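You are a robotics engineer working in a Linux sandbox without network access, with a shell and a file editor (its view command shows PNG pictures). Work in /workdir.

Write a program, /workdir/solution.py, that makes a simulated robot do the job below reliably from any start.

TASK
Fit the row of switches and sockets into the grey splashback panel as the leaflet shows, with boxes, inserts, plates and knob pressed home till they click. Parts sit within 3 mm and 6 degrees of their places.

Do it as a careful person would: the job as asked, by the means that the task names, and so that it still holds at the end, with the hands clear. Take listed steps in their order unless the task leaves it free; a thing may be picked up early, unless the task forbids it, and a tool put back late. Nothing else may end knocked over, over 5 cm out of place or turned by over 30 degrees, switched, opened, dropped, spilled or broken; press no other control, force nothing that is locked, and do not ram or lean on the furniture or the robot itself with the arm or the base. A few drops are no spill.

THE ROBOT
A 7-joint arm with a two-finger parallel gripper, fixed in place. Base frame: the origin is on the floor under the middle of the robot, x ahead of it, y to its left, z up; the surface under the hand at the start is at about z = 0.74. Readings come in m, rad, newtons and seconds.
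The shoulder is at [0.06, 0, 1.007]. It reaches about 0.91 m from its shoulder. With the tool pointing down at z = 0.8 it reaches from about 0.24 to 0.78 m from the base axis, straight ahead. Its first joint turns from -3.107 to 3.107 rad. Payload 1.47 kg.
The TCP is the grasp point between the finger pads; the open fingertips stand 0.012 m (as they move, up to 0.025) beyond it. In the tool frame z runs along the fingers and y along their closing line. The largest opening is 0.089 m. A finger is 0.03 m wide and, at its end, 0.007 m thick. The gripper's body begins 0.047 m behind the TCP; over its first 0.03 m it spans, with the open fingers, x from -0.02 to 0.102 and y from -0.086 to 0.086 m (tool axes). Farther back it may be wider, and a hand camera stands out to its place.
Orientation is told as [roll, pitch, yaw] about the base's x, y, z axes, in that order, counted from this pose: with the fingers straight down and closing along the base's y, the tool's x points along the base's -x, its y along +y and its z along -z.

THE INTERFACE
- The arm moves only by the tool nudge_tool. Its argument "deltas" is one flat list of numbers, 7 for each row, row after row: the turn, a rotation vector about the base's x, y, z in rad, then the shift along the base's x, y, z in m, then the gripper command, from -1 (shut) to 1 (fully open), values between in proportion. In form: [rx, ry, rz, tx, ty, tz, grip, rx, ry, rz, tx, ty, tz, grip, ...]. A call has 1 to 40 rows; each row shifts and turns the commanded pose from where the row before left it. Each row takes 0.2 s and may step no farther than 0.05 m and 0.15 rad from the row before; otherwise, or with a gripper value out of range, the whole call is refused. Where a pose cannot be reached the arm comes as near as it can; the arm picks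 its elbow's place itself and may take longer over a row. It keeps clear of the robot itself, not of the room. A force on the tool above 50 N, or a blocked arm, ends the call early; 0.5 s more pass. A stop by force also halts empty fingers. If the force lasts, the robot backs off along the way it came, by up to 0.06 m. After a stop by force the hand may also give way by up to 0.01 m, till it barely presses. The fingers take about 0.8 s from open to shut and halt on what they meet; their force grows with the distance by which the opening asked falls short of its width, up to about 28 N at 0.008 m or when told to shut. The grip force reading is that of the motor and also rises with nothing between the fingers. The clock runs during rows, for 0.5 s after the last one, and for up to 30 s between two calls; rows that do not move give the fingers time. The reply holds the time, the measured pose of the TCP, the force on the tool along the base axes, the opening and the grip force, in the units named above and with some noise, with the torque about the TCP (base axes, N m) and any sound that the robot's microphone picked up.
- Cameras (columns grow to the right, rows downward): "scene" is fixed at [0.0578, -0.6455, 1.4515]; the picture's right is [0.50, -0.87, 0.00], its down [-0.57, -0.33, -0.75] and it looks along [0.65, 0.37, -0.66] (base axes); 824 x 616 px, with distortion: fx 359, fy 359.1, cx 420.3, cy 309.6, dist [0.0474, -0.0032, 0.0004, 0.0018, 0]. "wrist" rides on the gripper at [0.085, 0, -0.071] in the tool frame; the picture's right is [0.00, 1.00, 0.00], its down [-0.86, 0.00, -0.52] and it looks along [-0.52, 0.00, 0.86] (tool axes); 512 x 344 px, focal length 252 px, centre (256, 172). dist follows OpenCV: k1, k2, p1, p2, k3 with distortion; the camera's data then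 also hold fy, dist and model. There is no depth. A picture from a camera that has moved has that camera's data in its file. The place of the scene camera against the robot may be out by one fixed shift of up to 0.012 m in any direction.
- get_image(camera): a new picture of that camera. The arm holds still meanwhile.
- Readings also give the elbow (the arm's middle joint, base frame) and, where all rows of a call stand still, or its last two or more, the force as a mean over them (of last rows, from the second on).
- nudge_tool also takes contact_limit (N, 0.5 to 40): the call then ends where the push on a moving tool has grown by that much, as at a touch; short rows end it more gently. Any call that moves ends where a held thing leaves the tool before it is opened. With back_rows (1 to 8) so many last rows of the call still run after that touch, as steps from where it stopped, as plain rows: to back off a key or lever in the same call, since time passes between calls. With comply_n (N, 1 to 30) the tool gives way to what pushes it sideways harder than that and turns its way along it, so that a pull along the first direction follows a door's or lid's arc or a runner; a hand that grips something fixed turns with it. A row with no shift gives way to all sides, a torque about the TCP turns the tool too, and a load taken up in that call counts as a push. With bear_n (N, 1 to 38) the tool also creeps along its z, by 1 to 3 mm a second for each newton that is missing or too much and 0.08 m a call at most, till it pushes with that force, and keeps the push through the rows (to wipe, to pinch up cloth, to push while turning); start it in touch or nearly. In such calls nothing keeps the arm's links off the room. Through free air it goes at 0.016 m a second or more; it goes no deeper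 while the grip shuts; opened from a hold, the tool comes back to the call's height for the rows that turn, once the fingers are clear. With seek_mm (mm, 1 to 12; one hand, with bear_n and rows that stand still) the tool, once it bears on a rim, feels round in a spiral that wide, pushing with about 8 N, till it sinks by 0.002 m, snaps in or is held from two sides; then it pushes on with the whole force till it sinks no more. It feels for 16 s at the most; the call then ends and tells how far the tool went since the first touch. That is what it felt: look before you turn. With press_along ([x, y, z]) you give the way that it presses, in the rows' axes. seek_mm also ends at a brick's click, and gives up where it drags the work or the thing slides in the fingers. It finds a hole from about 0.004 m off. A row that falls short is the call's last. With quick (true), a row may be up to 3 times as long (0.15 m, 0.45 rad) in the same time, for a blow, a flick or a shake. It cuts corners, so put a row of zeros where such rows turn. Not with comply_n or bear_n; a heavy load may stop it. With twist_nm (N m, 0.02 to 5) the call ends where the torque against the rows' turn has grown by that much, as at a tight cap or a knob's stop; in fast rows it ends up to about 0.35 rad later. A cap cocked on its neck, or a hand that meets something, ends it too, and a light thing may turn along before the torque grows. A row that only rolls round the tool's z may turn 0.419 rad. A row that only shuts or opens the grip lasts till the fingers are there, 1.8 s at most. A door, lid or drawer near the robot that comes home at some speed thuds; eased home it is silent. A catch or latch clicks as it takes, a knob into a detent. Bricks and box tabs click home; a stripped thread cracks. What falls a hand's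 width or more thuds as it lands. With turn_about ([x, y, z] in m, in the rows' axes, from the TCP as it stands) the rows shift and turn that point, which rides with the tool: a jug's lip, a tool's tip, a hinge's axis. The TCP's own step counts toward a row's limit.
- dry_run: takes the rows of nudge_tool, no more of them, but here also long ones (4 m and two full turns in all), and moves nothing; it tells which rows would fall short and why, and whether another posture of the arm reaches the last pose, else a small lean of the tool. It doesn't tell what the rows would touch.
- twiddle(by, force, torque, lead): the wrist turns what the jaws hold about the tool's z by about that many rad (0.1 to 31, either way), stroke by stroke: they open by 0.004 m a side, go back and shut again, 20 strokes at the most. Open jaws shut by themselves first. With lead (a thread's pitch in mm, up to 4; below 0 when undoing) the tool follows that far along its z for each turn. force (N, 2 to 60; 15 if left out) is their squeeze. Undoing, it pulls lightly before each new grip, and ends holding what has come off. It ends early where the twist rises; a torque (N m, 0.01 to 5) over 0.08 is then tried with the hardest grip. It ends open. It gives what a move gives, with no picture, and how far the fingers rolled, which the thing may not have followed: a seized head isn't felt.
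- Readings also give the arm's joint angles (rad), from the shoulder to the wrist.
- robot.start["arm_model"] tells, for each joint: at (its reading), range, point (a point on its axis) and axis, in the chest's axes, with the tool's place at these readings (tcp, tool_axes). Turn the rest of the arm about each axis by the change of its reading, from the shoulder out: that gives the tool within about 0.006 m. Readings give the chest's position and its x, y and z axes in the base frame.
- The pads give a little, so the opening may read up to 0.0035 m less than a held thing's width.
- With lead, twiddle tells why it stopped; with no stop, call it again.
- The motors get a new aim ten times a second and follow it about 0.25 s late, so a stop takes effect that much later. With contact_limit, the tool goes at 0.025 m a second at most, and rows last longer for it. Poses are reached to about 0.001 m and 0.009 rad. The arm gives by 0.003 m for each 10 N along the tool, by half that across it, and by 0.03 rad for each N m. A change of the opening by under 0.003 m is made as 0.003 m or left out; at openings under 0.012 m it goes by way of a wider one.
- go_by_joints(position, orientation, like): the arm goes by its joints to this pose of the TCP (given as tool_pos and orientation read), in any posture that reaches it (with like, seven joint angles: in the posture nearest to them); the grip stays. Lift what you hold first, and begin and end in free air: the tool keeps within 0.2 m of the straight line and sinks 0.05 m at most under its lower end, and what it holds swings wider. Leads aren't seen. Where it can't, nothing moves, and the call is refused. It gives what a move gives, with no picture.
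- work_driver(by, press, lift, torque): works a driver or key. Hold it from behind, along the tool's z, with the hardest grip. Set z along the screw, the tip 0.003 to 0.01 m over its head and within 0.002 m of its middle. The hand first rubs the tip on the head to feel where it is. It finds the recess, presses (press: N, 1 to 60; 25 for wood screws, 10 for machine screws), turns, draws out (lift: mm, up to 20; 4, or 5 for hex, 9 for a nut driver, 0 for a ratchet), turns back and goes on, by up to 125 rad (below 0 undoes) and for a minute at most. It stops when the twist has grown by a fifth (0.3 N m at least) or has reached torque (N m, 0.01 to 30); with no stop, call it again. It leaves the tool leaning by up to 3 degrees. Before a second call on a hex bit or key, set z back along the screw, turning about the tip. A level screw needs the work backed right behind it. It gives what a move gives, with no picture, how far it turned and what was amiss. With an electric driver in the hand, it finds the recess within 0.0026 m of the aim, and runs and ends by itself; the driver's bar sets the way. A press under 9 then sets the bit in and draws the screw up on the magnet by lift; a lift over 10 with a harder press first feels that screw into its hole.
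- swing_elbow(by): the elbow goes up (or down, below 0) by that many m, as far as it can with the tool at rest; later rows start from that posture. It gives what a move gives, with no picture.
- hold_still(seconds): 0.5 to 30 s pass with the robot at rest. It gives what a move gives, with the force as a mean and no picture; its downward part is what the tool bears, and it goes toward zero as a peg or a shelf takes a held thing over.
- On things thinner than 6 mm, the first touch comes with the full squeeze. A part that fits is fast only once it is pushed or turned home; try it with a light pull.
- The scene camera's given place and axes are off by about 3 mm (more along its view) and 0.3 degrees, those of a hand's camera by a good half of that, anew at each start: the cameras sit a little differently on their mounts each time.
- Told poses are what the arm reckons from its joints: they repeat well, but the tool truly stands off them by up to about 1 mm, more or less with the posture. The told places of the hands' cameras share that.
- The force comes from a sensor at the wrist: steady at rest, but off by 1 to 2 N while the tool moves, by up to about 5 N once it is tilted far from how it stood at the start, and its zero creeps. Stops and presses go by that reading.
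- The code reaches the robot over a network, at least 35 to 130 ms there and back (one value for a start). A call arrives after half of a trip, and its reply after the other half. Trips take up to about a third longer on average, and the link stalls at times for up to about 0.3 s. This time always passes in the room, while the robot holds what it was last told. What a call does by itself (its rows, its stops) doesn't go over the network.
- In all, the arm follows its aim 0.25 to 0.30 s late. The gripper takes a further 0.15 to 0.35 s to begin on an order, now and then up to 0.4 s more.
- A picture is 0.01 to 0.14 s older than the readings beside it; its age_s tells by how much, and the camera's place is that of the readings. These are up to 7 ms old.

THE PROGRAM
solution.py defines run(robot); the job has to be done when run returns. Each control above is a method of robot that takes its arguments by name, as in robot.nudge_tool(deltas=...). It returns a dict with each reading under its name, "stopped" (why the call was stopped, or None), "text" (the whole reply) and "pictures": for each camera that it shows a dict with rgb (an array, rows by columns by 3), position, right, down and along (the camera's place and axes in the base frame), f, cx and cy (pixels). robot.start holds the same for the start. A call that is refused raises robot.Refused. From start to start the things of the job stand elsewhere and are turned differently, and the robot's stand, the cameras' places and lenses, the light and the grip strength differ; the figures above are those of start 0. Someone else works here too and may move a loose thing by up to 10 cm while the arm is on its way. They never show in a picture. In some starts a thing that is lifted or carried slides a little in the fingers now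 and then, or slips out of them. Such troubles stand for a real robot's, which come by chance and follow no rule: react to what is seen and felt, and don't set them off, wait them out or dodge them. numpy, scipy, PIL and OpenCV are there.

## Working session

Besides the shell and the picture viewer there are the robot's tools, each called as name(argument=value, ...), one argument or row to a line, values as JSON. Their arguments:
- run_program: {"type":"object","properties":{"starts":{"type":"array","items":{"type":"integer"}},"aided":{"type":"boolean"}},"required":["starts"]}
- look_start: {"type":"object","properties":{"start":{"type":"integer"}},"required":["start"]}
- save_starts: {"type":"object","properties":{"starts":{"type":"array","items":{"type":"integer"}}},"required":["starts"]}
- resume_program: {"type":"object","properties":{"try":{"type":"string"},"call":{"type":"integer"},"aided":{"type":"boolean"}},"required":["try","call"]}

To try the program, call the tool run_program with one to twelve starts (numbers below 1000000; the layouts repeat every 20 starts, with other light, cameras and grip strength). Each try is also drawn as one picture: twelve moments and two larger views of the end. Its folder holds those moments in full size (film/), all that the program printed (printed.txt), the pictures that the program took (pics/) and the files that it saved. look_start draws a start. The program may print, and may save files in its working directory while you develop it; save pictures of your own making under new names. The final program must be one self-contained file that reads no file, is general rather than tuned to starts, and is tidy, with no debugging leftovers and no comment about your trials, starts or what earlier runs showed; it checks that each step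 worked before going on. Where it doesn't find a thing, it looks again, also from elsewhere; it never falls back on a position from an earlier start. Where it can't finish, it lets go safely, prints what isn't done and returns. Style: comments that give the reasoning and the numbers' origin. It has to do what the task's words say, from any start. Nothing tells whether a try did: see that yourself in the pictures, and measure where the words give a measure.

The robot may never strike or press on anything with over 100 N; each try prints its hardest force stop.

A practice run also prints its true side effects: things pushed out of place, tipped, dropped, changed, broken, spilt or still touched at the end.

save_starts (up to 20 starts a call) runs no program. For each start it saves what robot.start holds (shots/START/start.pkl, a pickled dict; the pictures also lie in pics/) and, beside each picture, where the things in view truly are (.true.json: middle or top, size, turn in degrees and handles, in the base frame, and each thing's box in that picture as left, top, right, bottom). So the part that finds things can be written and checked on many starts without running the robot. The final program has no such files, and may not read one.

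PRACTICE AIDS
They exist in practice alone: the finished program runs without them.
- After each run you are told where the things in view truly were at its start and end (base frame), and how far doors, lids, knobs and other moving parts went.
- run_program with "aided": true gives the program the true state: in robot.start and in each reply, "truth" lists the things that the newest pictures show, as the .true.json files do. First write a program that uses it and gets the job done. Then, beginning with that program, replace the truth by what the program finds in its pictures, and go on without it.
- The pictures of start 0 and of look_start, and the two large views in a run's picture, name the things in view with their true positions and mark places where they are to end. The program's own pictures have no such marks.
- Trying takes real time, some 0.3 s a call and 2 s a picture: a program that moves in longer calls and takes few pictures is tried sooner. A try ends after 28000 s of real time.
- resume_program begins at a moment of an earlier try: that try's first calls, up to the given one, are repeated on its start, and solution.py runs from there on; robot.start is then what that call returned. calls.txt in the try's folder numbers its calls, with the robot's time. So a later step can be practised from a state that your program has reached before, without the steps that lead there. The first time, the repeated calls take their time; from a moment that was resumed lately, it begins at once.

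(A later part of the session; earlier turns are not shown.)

```bash
cd /workdir; wc -l src/*.py; cat src/00_head.py src/10_arm.py src/20_parts.py
```

```text
   60 src/00_head.py
  171 src/10_arm.py
  178 src/20_parts.py
  270 src/30_vision.py
   59 src/35_measure.py
  166 src/40_bench.py
  177 src/50_handle.py
  174 src/60_fit.py
 1255 total
"""Fit a row of four switches and sockets into the splashback panel, as its leaflet shows.

Everything is found with the hand camera.  The panel is fixed, so it is measured once, from
several sides, which also calibrates the camera's mount.  Each loose part is then looked at just
before it is gripped, measured again in the fingers above its place, lowered by feel, pressed
home and checked.  Lengths are in m, angles in rad, forces in N, all in the base frame unless
said otherwise.
"""
from collections import namedtuple
from itertools import product

import cv2
import numpy as np
from scipy.spatial import Delaunay
from scipy.spatial.transform import Rotation

UP = np.array([0.0, 0.0, 1.0])


def rot(vector):
    return Rotation.from_rotvec(vector).as_matrix()


def rot_z(angle):
    c, s = np.cos(angle), np.sin(angle)
    return np.array([[c, -s, 0.0], [s, c, 0.0], [0.0, 0.0, 1.0]])


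def turn_between(R_from, R_to):
    return Rotation.from_matrix(R_to @ R_from.T).as_rotvec()


def unit(angle):
    return np.array([np.cos(angle), np.sin(angle), 0.0])


def wrap(angle, period=2 * np.pi):
    return (angle + period / 2) % period - period / 2


def at_height(p, z):
    return np.array([p[0], p[1], z])


class Trouble(Exception):
    """A step did not come out as it should."""


class Missing(Trouble):
    """A part is not to be found, or cannot be got at."""


class Dropped(Trouble):
    """A part has left the fingers."""

    def __init__(self, thing):
        super().__init__(f"the {thing.kind.name} slipped out of the fingers")
        self.thing = thing


# ---------------------------------------------------------------------------------------------
# The arm.  Link lengths are those of robot.start["arm_model"].
# ---------------------------------------------------------------------------------------------
SHOULDER = np.array([0.06, 0.0, 1.007])
ARM_LENGTH = 0.649          # shoulder to wrist joint with the elbow straight
HAND_LENGTH = 0.247         # wrist joint to TCP along the tool's z ...
HAND_OFFSET = 0.076         # ... and across it
TWIST_LIMIT = 2.9           # the last joint ends at 3.05 either way
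MAX_OPENING = 0.0889
CAMERA_AT = np.array([0.085, 0.0, -0.071])
CAMERA_ALONG = np.array([-0.5176, 0.0, 0.8556])
ZERO_ORIENTATION = np.diag([-1.0, 1.0, -1.0])


def tool_axes(heading, lean=0.0, toward=None):
    """Fingers down with the camera on the `heading` side, their tips then swung by `lean`."""
    d = unit(heading if toward is None else toward)
    return rot(lean * np.cross(d, UP)) @ rot_z(heading) @ np.diag([1.0, -1.0, -1.0])


def azimuth(p):
    return np.arctan2(p[1] - SHOULDER[1], p[0] - SHOULDER[0])


def radius(p):
    return np.hypot(p[0] - SHOULDER[0], p[1] - SHOULDER[1])


def to_polar(p, R):
    """A pose as azimuth, radius, height, lean (2) and twist: what is safe to interpolate,
    since the arm then swings round its stand and never winds its last joint past the end."""
    az = azimuth(p)
    local = rot_z(-az) @ R
    axis = np.cross(-UP, local[:, 2])
    lean = axis / np.sinc(np.arccos(np.clip(-local[2, 2], -1, 1)) / np.pi)
    x = rot(-lean) @ local[:, 0]
    return np.array([az, radius(p), p[2], lean[0], lean[1], np.arctan2(x[1], x[0])])


def from_polar(c):
    p = at_height(SHOULDER + c[1] * unit(c[0]), c[2])
    return p, rot_z(c[0]) @ rot([c[3], c[4], 0.0]) @ tool_axes(c[5])


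def reachable(p, R, spare=0.008):
    wrist = p - HAND_LENGTH * R[:, 2] - SHOULDER
    along = wrist @ R[:, 2]
    across = np.linalg.norm(wrist - along * R[:, 2])
    return (np.hypot(along, across - HAND_OFFSET) < ARM_LENGTH - spare and radius(p) > 0.24
            and abs(to_polar(p, R)[5]) < TWIST_LIMIT)


def tip_length(opening):
    """How far the fingertips stand beyond the TCP.  They ride on 55 mm links, which gives the
    told 12 mm when open and 25 mm near shut."""
    return np.sqrt(0.055 ** 2 - (opening / 2 - 0.009) ** 2) - 0.030


def hand_points(opening):
    """Points on the outside of the fingers, the housing and the camera, in the tool's axes.
    A finger is 7 mm thick at its tip and, with its link, 0.45 mm thicker for each mm behind."""
    tip, points = tip_length(opening), []
    for side in (-1, 1):
        for x in np.linspace(-0.015, 0.015, 5):
            points.append((x, side * opening / 2, tip))
            points += [(x, side * (opening / 2 + 0.007 + 0.45 * back), tip - back)
                       for back in (0.0, 0.01, 0.02, 0.03, 0.04, 0.05, 0.065, 0.08)]
    for x, half, z in ((-0.027, 0.052, -0.047), (0.027, 0.052, -0.047), (-0.056, 0.04, -0.08),
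                       (-0.056, 0.04, -0.12), (0.07, 0.022, -0.06), (0.102, 0.022, -0.062),
                       (0.113, 0.022, -0.095), (0.06, 0.05, -0.16)):
        points += [(x, y, z) for y in np.linspace(-half, half, 5)]
    return np.array(points)


class Arm:
    """Moves to absolute poses.  The robot only takes steps, so the pose aimed at is kept here."""

    def __init__(self, robot):
        self.robot = robot
        self.grip = 1.0
        self.clicks = 0                 # catches heard to take, less those heard to let go
        self.read(robot.start)
        self.aim = self.p, self.R

    def read(self, reply):
        self.reply = reply
        self.p = np.array(reply["tool_pos"])
        self.R = Rotation.from_euler("xyz", reply["orientation"]).as_matrix() @ ZERO_ORIENTATION
        self.opening = reply["opening"]
        self.force = np.array(reply["contact_force"])
        heard = str(reply.get("heard"))
        self.clicks += heard.count("snap") + heard.count("click") - heard.count("pop")

    @property
    def tip_height(self):
        return self.p[2] + tip_length(self.opening) * self.R[2, 2]

    def send(self, rows, **options):
        """Runs rows of (turn, shift); tells whether all of them ran."""
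        for first in range(0, len(rows), 40):
            deltas = [float(x) for row in rows[first:first + 40] for x in (*row, self.grip)]
            self.read(self.robot.nudge_tool(deltas=deltas, **options))
            if self.reply["stopped"]:
                self.aim = self.p, self.R
                return False
        # Where the arm stands further from the aim than its load explains, the aim is wrong.
        give = 0.0015 + 0.0005 * np.linalg.norm(self.force)
        if (np.linalg.norm(self.p - self.aim[0]) > give
                or np.linalg.norm(turn_between(self.R, self.aim[1])) > 12 * give):
            'bear_n' in options or log('RESYNC', (self.p - self.aim[0]) * 1e3, turn_between(self.R, self.aim[1]) * 1e3, self.force, options)
            self.aim = self.p, self.R
        return True

    def follow(self, poses, step=0.04, **options):
        rows = []
        for p, R in poses:
            shift, turn = p - self.aim[0], turn_between(self.aim[1], R)
            n = int(max(np.linalg.norm(shift) / step, np.linalg.norm(turn) / 0.14)) + 1
            rows += [np.r_[turn, shift] / n] * n
            self.aim = p, R
        return self.send(rows, **options)

    def line(self, p, R=None, **options):
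        return self.follow([(p, self.aim[1] if R is None else R)], **options)

    def rise(self, by, **options):
        return self.line(self.aim[0] + by * UP, **options)

    def feel_down(self, by, limit=4.0, step=0.003):
        """Goes down slowly; tells whether it got all the way without touching anything.  A stop
        comes about one step late, which adds 3 N for each mm of the step."""
        return self.rise(-by, step=step, contact_limit=limit)

    def settle(self, p, R):
        """Takes out what the arm is off by.  Its motors move in steps of about 0.5 mm."""
        for attempt in range(4):
            self.aim = self.p, self.R if attempt == 0 else R
            if not self.line(p, R, step=0.015) or np.linalg.norm((p - self.p)[:2]) < 0.0004:
                break

    def press(self, forces, done):
        """Pushes down with one force after the other until done(); gives the tips' height then.
        The arm gives up to 0.55 mm for each newton, and a quarter of that outward: so the push
        slants inward, and its aim is taken back at the end."""
        along = -UP - 0.23 * unit(azimuth(self.p))
        for force in forces:
            self.send([np.zeros(6)] * 4, bear_n=force, press_along=[float(x) for x in along])
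            log('    bear', force, self.tip_height, self.force)
            if done():
                break
        height = self.tip_height
        self.send([np.r_[0, 0, 0, -0.00055 * max(self.force[2], 0.0) * along] / 3] * 3)
        self.aim = self.p, self.R
        return height

    def set_opening(self, opening):
        grip = float(np.clip(2 * opening / MAX_OPENING - 1, -1, 1))
        if grip != self.grip:
            self.grip = grip
            self.send([np.zeros(6)])

    def unwind(self, p):
        """Takes the plain posture at p: elbow up, camera outward, last joint in mid range."""
        R = tool_axes(azimuth(p))
        orientation = Rotation.from_matrix(R @ ZERO_ORIENTATION).as_euler("xyz")
        self.read(self.robot.go_by_joints(
            position=[float(x) for x in p], orientation=[float(x) for x in orientation],
            like=[float(azimuth(p)), 0.0, 0.0, 1.9, 0.0, 1.3, 0.0]))
        self.aim = self.p, self.R


# ---------------------------------------------------------------------------------------------
# The parts.  Sizes are those of the kit (standard 71 mm pitch, 68 mm holes, 55 mm plates).
# A part's origin is the middle of its underside; fitted, its x runs along the row to the right.
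# ---------------------------------------------------------------------------------------------
TABLE = 0.74
PANEL_HEIGHT = 0.057        # a 12 mm board on 45 mm battens
SLOTS = 0.071 * np.array([-1.5, -0.5, 0.5, 1.5])

# Mixes of R, G, B that are higher on a thing than round it.
WHITE, DARK = (0.0, 0.3, 0.7), (-0.3, -0.4, -0.3)
RED, GREEN, BLUE = (1.0, -1.0, 0.0), (-1.0, 1.0, 0.0), (-1.0, 0.0, 1.0)
METAL, BRASS = (-0.7, 0.0, 1.0), (1.0, 0.0, -1.0)


def flat_distance(q, half):
    """From points to a circle or rectangle round the origin; below zero inside it."""
    if np.isscalar(half):
        return np.hypot(q[..., 0], q[..., 1]) - half
    x, y = np.abs(q[..., 0]) - half[0], np.abs(q[..., 1]) - half[1]
    return np.hypot(np.maximum(x, 0), np.maximum(y, 0)) + np.minimum(np.maximum(x, y), 0)


def ground_grid(centre, span, cell, z):
    ticks = cell * np.arange(-int(span / cell), int(span / cell) + 1)
    return np.stack(np.meshgrid(centre[0] + ticks, centre[1] + ticks, [z]), -1)[:, :, 0]


class Outline:
    """The upright wall of a solid (or of a hole in it), as points with outward normals."""

    def __init__(self, half, foot, top, mix, hole=False, x=0.0, slope=0.0, spacing=0.004):
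        self.half, self.top, self.mix, self.hole = half, top, mix, hole
        self.middle = np.array([x, 0.0, 0.0])
        if np.isscalar(half):
            angles = np.linspace(0, 2 * np.pi, max(int(2 * np.pi * half / spacing), 32), False)
            normals = np.c_[np.cos(angles), np.sin(angles)]
            points = half * normals
        else:
            points, normals = [], []
            for n in np.array([[1, 0], [0, 1], [-1, 0], [0, -1]]):
                t = n[::-1]
                length = abs(t @ half) - 0.003          # corners are blurred: keep off them
                for s in np.linspace(-length, length, int(2 * length / spacing) + 1):
                    points.append(n * half + s * t)
                    normals.append(n)
        self.feet = np.c_[points, np.full(len(points), foot)] + self.middle
        self.tops = np.c_[self.feet[:, :2], top + slope * self.feet[:, 1]]
        self.normals = np.c_[np.array(normals) * (-1 if hole else 1), np.zeros(len(points))]

    def distance(self, q):
        return flat_distance(q - self.middle, self.half) * (-1 if self.hole else 1)


class Face:
    """The marks on a part's top, which tell what it is and which way round it lies: spots of
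    (x, y, radius or half sides) in which `mix` is high, within `half` of the middle."""

    def __init__(self, half, z, mix, spots):
        grid = ground_grid((0, 0), 0.028, 0.0015, z).reshape(-1, 3)
        self.points, self.mix = grid[flat_distance(grid, half) < 0], mix
        gap = np.min([flat_distance(self.points - [x, y, 0], size) for x, y, size in spots], 0)
        self.pattern = np.clip(0.5 - gap / 0.004, 0, 1)     # soft, as the pictures are


# How a part is fitted.  It is gripped over `width` with the fingertips `tips` above its
# underside, which they must leave free for what it goes into.  That underside may land on the rim
# of its place at height `rim` above the bench, is past that at `caught`, is let go at `release`
# and ends up at `seat`.  It is pressed home, fingers `spread` apart, on a face `pad` above it.
Fit = namedtuple("Fit", "width tips rim caught release seat spread pad")


class Kind:
    """What is known of a kind of part.  `half` is its radius or its half sides, `colour` the
    class of its top, `ways` how many of its four quarter turns fit its place."""

    def __init__(self, name, half, height, colour, outlines, face=None, ways=4, fit=None):
        self.name, self.half, self.height, self.fit = name, half, height, fit
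        self.colour, self.outlines, self.face, self.ways = colour, outlines, face, ways
        self.round = np.isscalar(half)
        self.repeats = np.pi / 2 if self.round or half[0] == half[1] else np.pi


def insert_kind(colour, mix, top, marks=None):
    face = marks and Face((0.018, 0.018), 0.036, *marks)
    return Kind(colour + " insert", (0.035, 0.035), 0.036 if marks else 0.052, colour,
                [Outline((0.0207, 0.0207), 0.0265, top, mix),
                 Outline((0.0349, 0.0349), 0.0246, 0.026, METAL)], face, 2 if marks else 4,
                Fit(0.0415, 0.028, 0.059, 0.053, 0.0365, 0.035, 0.0 if marks else 0.015, 0.0362))


def plate_kind(name, top, face, ways, slope=0.0, rim=0.0713, spread=0.0):
    return Kind(name + " plate", (0.0275, 0.0275), top + 0.0275 * slope, "white",
                [Outline((0.0274, 0.0274), 0.0005, top, WHITE, slope=slope)], face, ways,
                Fit(0.055, 0.0065, rim, 0.0672, 0.0653, 0.064, spread, top))


def pair(x, radius):
    return [(-x, 0.0, radius), (x, 0.0, radius)]


PANEL = Kind("panel", (0.18, 0.07), PANEL_HEIGHT, "slate",
             [Outline((0.18, 0.07), 0.045, PANEL_HEIGHT, BLUE, spacing=0.008)]
             + [Outline(0.0337, 0.045, PANEL_HEIGHT, BLUE, hole=True, x=x, spacing=0.006)
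                for x in SLOTS])
BOX = Kind("box", 0.035, 0.037, "orange", [Outline(0.035, 0.036, 0.037, RED)],
           fit=Fit(0.0695, 0.022, 0.057, 0.025, 0.023, 0.0217, 0.0, 0.003))
# Held by its rim a box swings at a touch, and let fall askew it can slip right through its hole.
# So it is fitted from inside: fingertips on its floor, knuckles spread against its mouth.  These
# are the openings with which the fingers go in, at which they halt, and that is asked of them.
BOX_ENTRY, BOX_HOLD, BOX_SPREAD = 0.024, 0.0325, 0.04
INSERTS = [insert_kind("red", RED, 0.036, (WHITE, [(0.0, 0.0, (0.0135, 0.0063))])),
           insert_kind("blue", BLUE, 0.036),
           insert_kind("black", DARK, 0.035, (BRASS, pair(0.0095, 0.004))),
           insert_kind("green", GREEN, 0.035, (WHITE, pair(0.012, 0.005)))]
FRAME = Kind("cover frame", (0.1475, 0.041), 0.012, "white",
             [Outline((0.1477, 0.0412), 0.001, 0.012, WHITE, spacing=0.008)]
             + [Outline((0.028, 0.028), 0.004, 0.012, WHITE, hole=True, x=x, spacing=0.008)
                for x in SLOTS], ways=2,
             fit=Fit(0.015, 0.0075, 0.072, 0.068, 0.0655, 0.057, 0.0, 0.012))
PLATES = [plate_kind("rocker", 0.0138, Face((0.024, 0.024), 0.0135, RED,
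                                            [(0.0, -0.02, (0.006, 0.0015))]), 1, slope=0.045),
          plate_kind("dimmer", 0.0125, Face((0.023, 0.023), 0.0125, DARK, [(0.0, 0.0, 0.004)]), 4,
                     rim=0.08, spread=0.015),
          plate_kind("socket", 0.0153, Face(0.014, 0.0085, DARK, pair(0.0095, 0.0025)), 2),
          plate_kind("aerial", 0.0153, Face((0.023, 0.023), 0.0153, DARK, pair(0.012, 0.0063)), 2)]
KNOB = Kind("knob", 0.016, 0.015, "white", [Outline(0.0158, 0.0005, 0.014, WHITE)],
            fit=Fit(0.0315, 0.003, 0.087, 0.084, 0.0783, 0.077, 0.0, 0.0148))
# From close by the knob's wall mirrors the bench, and only its top disc has clear edges.
CLOSE_UP = {KNOB: Kind("knob", 0.016, 0.015, "white", [Outline(0.0145, 0.0145, 0.015, WHITE)])}
# The leaflet is an A3 sheet on a stand.  All that lies behind it counts as part of it.
LEAFLET = Kind("leaflet", (0.22, 0.16), 0.005, "white", [])
LEAFLET_SLOPE = np.radians(60)


class Thing:
    """A part of some kind at some pose."""

    def __init__(self, kind, p, R):
        self.kind, self.p, self.R = kind, np.array(p, float), R
        self.visible = 0.0      # the share of its outline that the last picture showed,
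        self.match = 0.0        # the share of that which lay on an edge,
        self.likeness = 0.0     # and how like this kind its top looked

    @property
    def score(self):
        return self.match * min(self.likeness / 0.7, 1.0) * (0.8 + 0.2 * self.visible)

    @property
    def yaw(self):
        return np.arctan2(self.R[1, 0], self.R[0, 0])

    def world(self, points):
        return self.p + np.asarray(points) @ self.R.T

    def local(self, points):
        return (np.asarray(points) - self.p) @ self.R

    def moved(self, p, R):
        """Where it is when the frame that its pose is told in stands at p, R."""
        return Thing(self.kind, p + R @ self.p, R @ self.R)

    def seen_from(self, p, R):
        return Thing(self.kind, (self.p - p) @ R, R.T @ self.R)

    def corners(self):
        half = np.ones(2) * self.kind.half
        count = 2 + int(half[0] / 0.02)
        return self.world([(x, y, 0.0) for x in np.linspace(-half[0], half[0], count)
                           for y in (-half[1], 0.0, half[1])])

    def distance(self, points):
        """From points to the prism round this thing; below zero inside it."""
        q = self.local(points)
        flat = flat_distance(q, self.kind.half)
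        above = q[..., 2] - self.kind.height
        return np.where(above > 0, np.hypot(np.maximum(flat, 0), above), flat)
```

```bash
cd /workdir; cat src/40_bench.py src/50_handle.py
```

```text
# ---------------------------------------------------------------------------------------------
# The bench: what lies where, and how to move the hand over it.
# ---------------------------------------------------------------------------------------------
GROUPS = [[BOX], *[[kind] for kind in INSERTS], [FRAME], PLATES, [KNOB]]    # by shared outline


class Bench:
    def __init__(self, robot):
        self.robot, self.arm = robot, Arm(robot)
        self.gains, self.mount = 1.0, np.zeros(6)
        self.panel = self.leaflet = self.ground = None
        self.loose, self.fitted = [], []
        self.held = None                # the part in the fingers, in the tool's axes,
        self.hold = 0.0                 # and the opening at which they halted on it
        self.surveys = 0

    def look(self):
        picture = self.robot.get_image(camera="wrist")["pictures"]["wrist"]
        return View(picture, (self.arm.p, self.arm.R), self.arm.opening, self.gains, self.mount)

    def look_down(self, az, r):
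        """A picture from 0.36 m above the bench; this lean turns the camera straight down."""
        self.travel(*from_polar(np.array([az, r, TABLE + 0.3, 0.0, -0.5, 0.0])))
        return self.look()

    def still_wanted(self, kind):
        return (4 if kind is BOX else 1) - sum(thing.kind is kind for thing in self.fitted)

    def candidates(self, kind):
        return sorted((t for t in self.loose if t.kind is kind), key=lambda t: -t.score)

    def obstacles(self, but=None):
        """All that stands on the bench; of doubtful sightings only as many as there are parts."""
        loose = [thing for group in GROUPS for kind in group
                 for thing in self.candidates(kind)[:self.still_wanted(kind)]]
        return [thing for thing in [self.panel, self.leaflet, *self.fitted, *loose]
                if thing is not None and thing is not but]

    def clearance(self, points, obstacles):
        return min(thing.distance(points).min() for thing in obstacles)

    def body(self):
        points = hand_points(self.arm.opening)
        return points if self.held is None else np.vstack([points, self.held.corners()])

    def route(self, p, R, bulge):
        """Poses along an arc to p, R, drawn in by `bulge`, each as low as clears what is under
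        it.  An empty hand stays above all loose parts, in case one has been moved."""
        start, end, body = to_polar(*self.arm.aim), to_polar(p, R), self.body()
        change = np.abs(end - start)
        length = np.hypot(change[0] * max(start[1], end[1]), change[1]) + 2 * bulge
        turn = np.linalg.norm(change[3:5]) + abs((end - start)[[0, 5]].sum())
        n = int(max(length / (0.035 if self.held is None else 0.02), turn / 0.13)) + 1
        stations = np.linspace(start, end, n + 1)
        stations[:, 1] -= bulge * np.sin(np.linspace(0, np.pi, n + 1))
        poses = [from_polar(c) for c in stations]
        points = np.array([q + body @ axes.T for q, axes in poses])
        floor = np.full(points.shape[:2], TABLE + (0.075 if self.held is None else 0.045))
        for thing in self.obstacles(but=self.leaflet):
            near = flat_distance(thing.local(points), thing.kind.half) < 0.03
            floor[near] = np.maximum(floor[near], thing.p[2] + thing.kind.height + 0.012)
        heights = stations[:, 2] + np.maximum((floor - points[..., 2]).max(1), 0)
        apart = np.abs(np.subtract.outer(np.arange(n + 1), np.arange(n + 1)))
        heights = (heights - 0.015 * apart).max(1)          # climb ahead of what is high
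        return [(at_height(q, z), axes) for (q, axes), z in zip(poses, heights)]

    def travel(self, p, R):
        """Up, over and down to p, R, keeping off the leaflet."""
        body = self.body()

        def room(route):
            points = np.array([q + body @ axes.T for q, axes in route[1:-1] or route])
            return self.leaflet.distance(points).min() if self.leaflet else 1.0

        routes = [self.route(p, R, 0.0)]
        for bulge in (0.03, 0.07, 0.12):
            if room(routes[-1]) < 0.015:
                routes.append(self.route(p, R, bulge))
        arrived = self.arm.follow(max(routes, key=room) + [(p, R)])
        self.check_hold()
        if not arrived:
            raise Trouble("the arm was stopped on its way")

    def check_hold(self):
        if self.held is not None and abs(self.arm.opening - self.hold) > 0.0055:
            thing, self.held = self.held.moved(self.arm.p, self.arm.R), None
            raise Dropped(thing)

    def measure_panel(self):
        """Finds the panel and the leaflet, and calibrates the camera on the panel."""
        arm = self.arm
        arm.line(at_height(arm.p, max(arm.p[2], TABLE + 0.32)))
        ahead = azimuth(arm.p)
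        arm.unwind(at_height(SHOULDER + 0.45 * unit(ahead), TABLE + 0.32))
        colours = []
        for r, turn in product((0.52, 0.62), (0.0, -0.4, 0.4, -0.8, 0.8, -1.2, 1.2, -1.6, 1.6)):
            picture = self.look_down(ahead + turn, r).picture
            colours.append(bench_colour(picture["rgb"]))
            self.gains = BENCH_TINT / np.median([c / c[1] for c in colours], axis=0)
            self.panel = find_panel(View(picture, (arm.p, arm.R), arm.opening, self.gains))
            if self.panel:
                break
        else:
            raise Trouble("the panel is not to be seen")
        for r in (0.55, 0.62, 0.68):
            view = self.look_down(azimuth(self.panel.p), r)
            panel = self.panel = find_panel(view) or self.panel
            self.leaflet = find_leaflet(view, panel)
            if self.leaflet:
                break

        # Views from three sides part the mount's errors from the panel's place; one that leans
        # and one from nearer by part its shift from its turn.
        back, views = panel.yaw + np.pi / 2, []
        for turn, lean, distance in ((0.0, 0.35, 0.25), (1.57, 0.0, 0.27), (0.0, 0.0, 0.27),
                                     (-1.57, 0.0, 0.27), (0.0, 0.0, 0.2)):
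            R = tool_axes(back + turn, lean)
            p = panel.p + PANEL_HEIGHT * UP - R @ (distance * CAMERA_ALONG + CAMERA_AT)
            if reachable(p, R):
                self.travel(p, R)
                views.append(self.look())

        # A light touch on the board gives its height as the arm reckons it.
        arm.set_opening(0.0)
        self.travel(panel.world([0.0, -0.052, PANEL_HEIGHT + 0.012 + tip_length(0.0)]),
                    tool_axes(back))
        if arm.feel_down(0.02) or abs(arm.tip_height - TABLE - PANEL_HEIGHT) > 0.005:
            raise Trouble("the panel is not where it was seen")
        panel.p[2] = arm.tip_height - PANEL_HEIGHT
        arm.rise(0.02)
        self.mount = calibrate(views, panel)

    def survey(self):
        """Looks over the whole bench, each time from other places."""
        self.arm.set_opening(MAX_OPENING)
        turns = azimuth(self.panel.p) + 0.42 * np.arange(-2, 3) + (0, 0.2, -0.2)[self.surveys % 3]
        near = (0.5, 0.44, 0.55)[self.surveys % 3]
        self.surveys += 1
        for r, azimuths in ((near, turns), (0.66, turns[::-1])):
            for az in azimuths:
                view = self.look_down(az, r)
                self.notice(view, view.at, 0.36)
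        if self.ground is None:         # wherever a part has lain there is bench to put one on
            self.ground = Delaunay(np.vstack([t.corners() if t is self.panel else t.p
                                              for t in self.obstacles(but=self.leaflet)])[:, :2])

    def notice(self, view, centre, span):
        """Brings the list of loose parts up to date round `centre`; gives those seen now."""
        seen = [thing for group in GROUPS if any(map(self.still_wanted, group))
                for thing in view.find(group, centre, span, self.panel.p[2], [self.panel])
                if self.still_wanted(thing.kind) and thing.score > 0.35
                and not (self.leaflet and self.leaflet.distance(thing.p) < 0)]
        for old in self.loose:
            # What is not found again where it should be in plain sight becomes doubtful.
            if (np.abs(old.p - centre)[:2].max() < span - 0.04
                    and view.sees(old.corners() + old.kind.height * UP, [self.panel]).all()):
                old.match *= 0.6
        for thing in sorted(seen, key=lambda t: -t.score):
            clash = [old for old in self.loose
                     if min(old.distance(thing.p), thing.distance(old.p)) < 0.005]
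            if all(old.score < thing.score + 0.3 * (old.kind is thing.kind) for old in clash):
                self.loose = [old for old in self.loose if old not in clash] + [thing]
        self.loose = [thing for thing in self.loose if thing.score > 0.15]
        return [thing for thing in seen if thing in self.loose]


# ---------------------------------------------------------------------------------------------
# Gripping.  A part is fitted from an upright grip.  One that lies out of reach of that, or too
# near something else, is first taken with a leaning or off-centre grip and laid on a free spot.
# ---------------------------------------------------------------------------------------------
HOVER = 0.09                # the last look at a part is from this far above its grip
Grasp = namedtuple("Grasp", "p R opening upright inside")


class Handler(Bench):
    def fitting_axes(self, held, goal):
        """The tool's axes that bring a held part to `goal`, the least twisted of those in reach."""
        if held.kind.round:
            level = rot(np.cross(held.R[:, 2], -UP))        # undoes a tilt in the fingers
            options = [tool_axes(self.panel.yaw + np.pi / 2) @ level]
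        else:
            options = [goal.R @ rot_z(2 * np.pi * way / held.kind.ways) @ held.R.T
                       for way in range(held.kind.ways)]
        options = [(abs(to_polar(goal.p, R)[5]), R) for R in options]
        twist, R = min(options, key=lambda option: option[0])
        return R if twist < TWIST_LIMIT - 0.3 else None

    def grip_pose(self, thing, heading, lean, shift):
        """Where the pads cover the part's middle (moved by `shift`) with their lowest corner at
        the height that the kind allows."""
        kind, R = thing.kind, tool_axes(heading, lean)
        low = kind.fit.tips if lean == 0 or kind in INSERTS else kind.fit.tips / 2 + 0.001
        depth, slope = kind.outlines[0].top - low, np.tan(abs(lean)) + 1e-6
        inward = (min(depth / slope, 0.03 * np.cos(lean)) - depth * slope) / 2
        side = 1.0 if lean >= 0 else -1.0
        corner = thing.p + (shift - side * inward) * unit(heading) + low * UP
        return corner - R @ [-side * 0.015, 0.0, tip_length(kind.fit.width)], R

    def plan_grasp(self, thing, goal):
        """The best free grip on a part that is to go to `goal`, or None."""
        kind, width = thing.kind, thing.kind.fit.width
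        obstacles = [o for o in self.obstacles(but=thing) if o.distance(thing.p) < 0.2]
        if kind.round:
            headings, skews, shifts = azimuth(thing.p) + np.arange(-11, 12) / 4, [0.0], [0.0, 0.007]
        else:
            headings = thing.yaw + np.arange(np.pi / 2, 2.4 * np.pi, kind.repeats)
            skews, shifts = [0.0, 0.15, -0.15, 0.3, -0.3], [0.0, 0.007, 0.014]
        shifts = shifts + [-shift for shift in shifts[1:]]
        for upright in (True, False):
            best, least, inside = None, np.inf, upright and kind is BOX
            openings = [BOX_ENTRY] if inside else [width + 0.016, width + 0.008]
            hands = [hand_points(BOX_HOLD if inside else opening) for opening in openings]
            for heading, skew, lean, shift in product(
                    headings, [0.0] if upright else skews,
                    [0.0] if upright else np.arange(-7, 8) * 0.14, [0.0] if inside else shifts):
                p, R = self.grip_pose(thing, heading + skew, lean, shift)
                if inside:
                    p = thing.p + (kind.fit.pad + tip_length(BOX_ENTRY)) * UP
                cost = (2 * abs(lean) + 4 * abs(skew) + 60 * abs(shift)
                        + 0.2 * abs(to_polar(p, R)[5]))
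                if cost > least or not (reachable(p, R) and reachable(p + 0.07 * UP, R)):
                    continue
                if upright:
                    fitting = self.fitting_axes(thing.seen_from(p, R), goal)
                    if fitting is None or abs(shift) > 0.01:
                        continue
                    cost += 0.2 * abs(to_polar(goal.p, fitting)[5])
                # The part should not be hidden behind the panel in the last look at it.
                cost += 1.5 * np.mean(screened(thing.corners(), p + HOVER * UP + R @ CAMERA_AT,
                                               self.panel))
                for opening, hand in zip(openings, hands):
                    points = p + hand @ R.T
                    room = min([0.012] + [o.distance(points).min() for o in obstacles])
                    total = cost + 120 * (0.012 - room) + 75 * (openings[0] - opening)
                    if room > 0.002 and points[-40:, 2].min() > TABLE + 0.012 and total < least:
                        best, least = Grasp(p, R, opening, upright, inside), total
            if best:
                return best
        return None

    def approach(self, thing, goal):
        """Goes over a part and looks at it again, until the grip suits what is seen.  Gives the
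        part and the grip, or None if it is not there."""
        grasp = self.plan_grasp(thing, goal)
        for _ in range(4):
            if grasp is None:
                raise Trouble(f"there is no room to grip the {thing.kind.name}")
            self.arm.set_opening(MAX_OPENING)
            self.travel(grasp.p + HOVER * UP, grasp.R)
            seen = [t for t in self.notice(self.look(), thing.p, 0.16) if t.kind is thing.kind]
            if not seen:
                self.loose = [t for t in self.loose if t is not thing]
                return None
            thing = max(seen, key=lambda t: t.score - 3 * np.linalg.norm(t.p - thing.p))
            last, grasp = grasp, self.plan_grasp(thing, goal)
            if grasp and thing.score > 0.55 and np.linalg.norm(grasp.p - last.p) < 0.03:
                return thing, grasp
        self.loose.remove(thing)
        return None

    def grip(self, thing, grasp):
        """Lowers the fingers round or into the part, moves them onto it and checks the hold."""
        arm, name = self.arm, thing.kind.name
        width, asked = (BOX_HOLD, BOX_SPREAD) if grasp.inside else (thing.kind.fit.width, 0.0)
        arm.set_opening(grasp.opening)
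        self.travel(grasp.p + 0.055 * UP, grasp.R)
        if arm.line(grasp.p + 0.003 * grasp.inside * UP, step=0.005, contact_limit=6.0):
            if grasp.inside:
                arm.feel_down(0.006, step=0.002)
        if arm.p[2] > grasp.p[2] + 0.002:
            arm.rise(0.05)
            raise Trouble(f"the fingers met something on their way to the {name}")
        arm.set_opening(asked)
        if abs(arm.opening - width) > 0.005:
            arm.set_opening(grasp.opening if grasp.inside else max(grasp.opening, arm.opening + 0.006))
            arm.rise(0.05)
            raise Trouble(f"the fingers did not take the {name} as they should")
        self.loose = [t for t in self.loose if t is not thing]
        # The fingers centre the part and square it up.
        held = thing.seen_from(arm.p, arm.R)
        held.p[1] = 0.0
        if grasp.inside:
            held.p[0] = 0.0
        if not thing.kind.round:
            askew = wrap(thing.yaw - np.arctan2(arm.R[1, 1], arm.R[0, 1]), np.pi / 2)
            held.R = arm.R.T @ rot_z(-askew) @ thing.R
        self.held, self.hold = held, arm.opening

    def let_go(self):
        """Takes the fingers off the part and lifts them; gives the part."""
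        arm = self.arm
        thing, self.held = self.held.moved(arm.p, arm.R), None
        inside = thing.kind is BOX and self.hold < 0.05
        arm.set_opening(BOX_ENTRY if inside else min(arm.opening + 0.008, MAX_OPENING))
        arm.rise(0.045 if inside else 0.03, step=0.01)
        return thing

    def lay_aside(self):
        """Lays the held part on the nearest spot with room round it for an upright grip."""
        arm, thing = self.arm, self.held.moved(self.arm.p, self.arm.R)
        obstacles, stance = self.obstacles(), to_polar(*arm.aim)
        spots = ground_grid(self.panel.p, 0.7, 0.02, self.panel.p[2]).reshape(-1, 3)
        reach = np.linalg.norm((spots - SHOULDER)[:, :2], axis=1)
        room = np.min([o.distance(spots) for o in obstacles], 0) - np.max(thing.kind.half)
        cost = np.linalg.norm(spots - thing.p, axis=1) - 8 * np.minimum(room, 0.055)
        usable = (self.ground.find_simplex(spots[:, :2]) >= 0) & (reach < 0.69) & (room > 0.01)
        for spot in spots[usable][np.argsort(cost[usable])]:
            R = rot_z(azimuth(spot) - stance[0]) @ arm.aim[1]
            p = spot - R @ self.held.p
            if reachable(p, R) and self.clearance(p + self.body() @ R.T, obstacles) > 0.008:
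                break
        else:
            raise Trouble(f"there is no free spot for the {thing.kind.name}")
        self.travel(p + 0.012 * UP, R)
        arm.feel_down(0.016, limit=3.0)
        self.check_hold()
        thing = self.let_go()
        thing = Thing(thing.kind, at_height(thing.p, spot[2]), rot_z(thing.yaw))
        thing.match = thing.likeness = thing.visible = 1.0
        self.loose.append(thing)

    def fetch(self, goal):
        """Ends with a part of the goal's kind in an upright grip."""
        surveys = 0
        for _ in range(12):
            candidates = self.candidates(goal.kind)
            if not candidates:
                if surveys == 2:
                    break
                surveys += 1
                self.survey()
                continue
            # Of the boxes, take the one nearest to the robot: that makes room for the others.
            sure = candidates[:self.still_wanted(goal.kind)]
            found = self.approach(min(sure, key=lambda t: radius(t.p) - t.score), goal)
            if found:
                self.grip(*found)
                if found[1].upright:
                    return
                self.lay_aside()
        raise Missing(f"the {goal.kind.name} is not to be found")
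```

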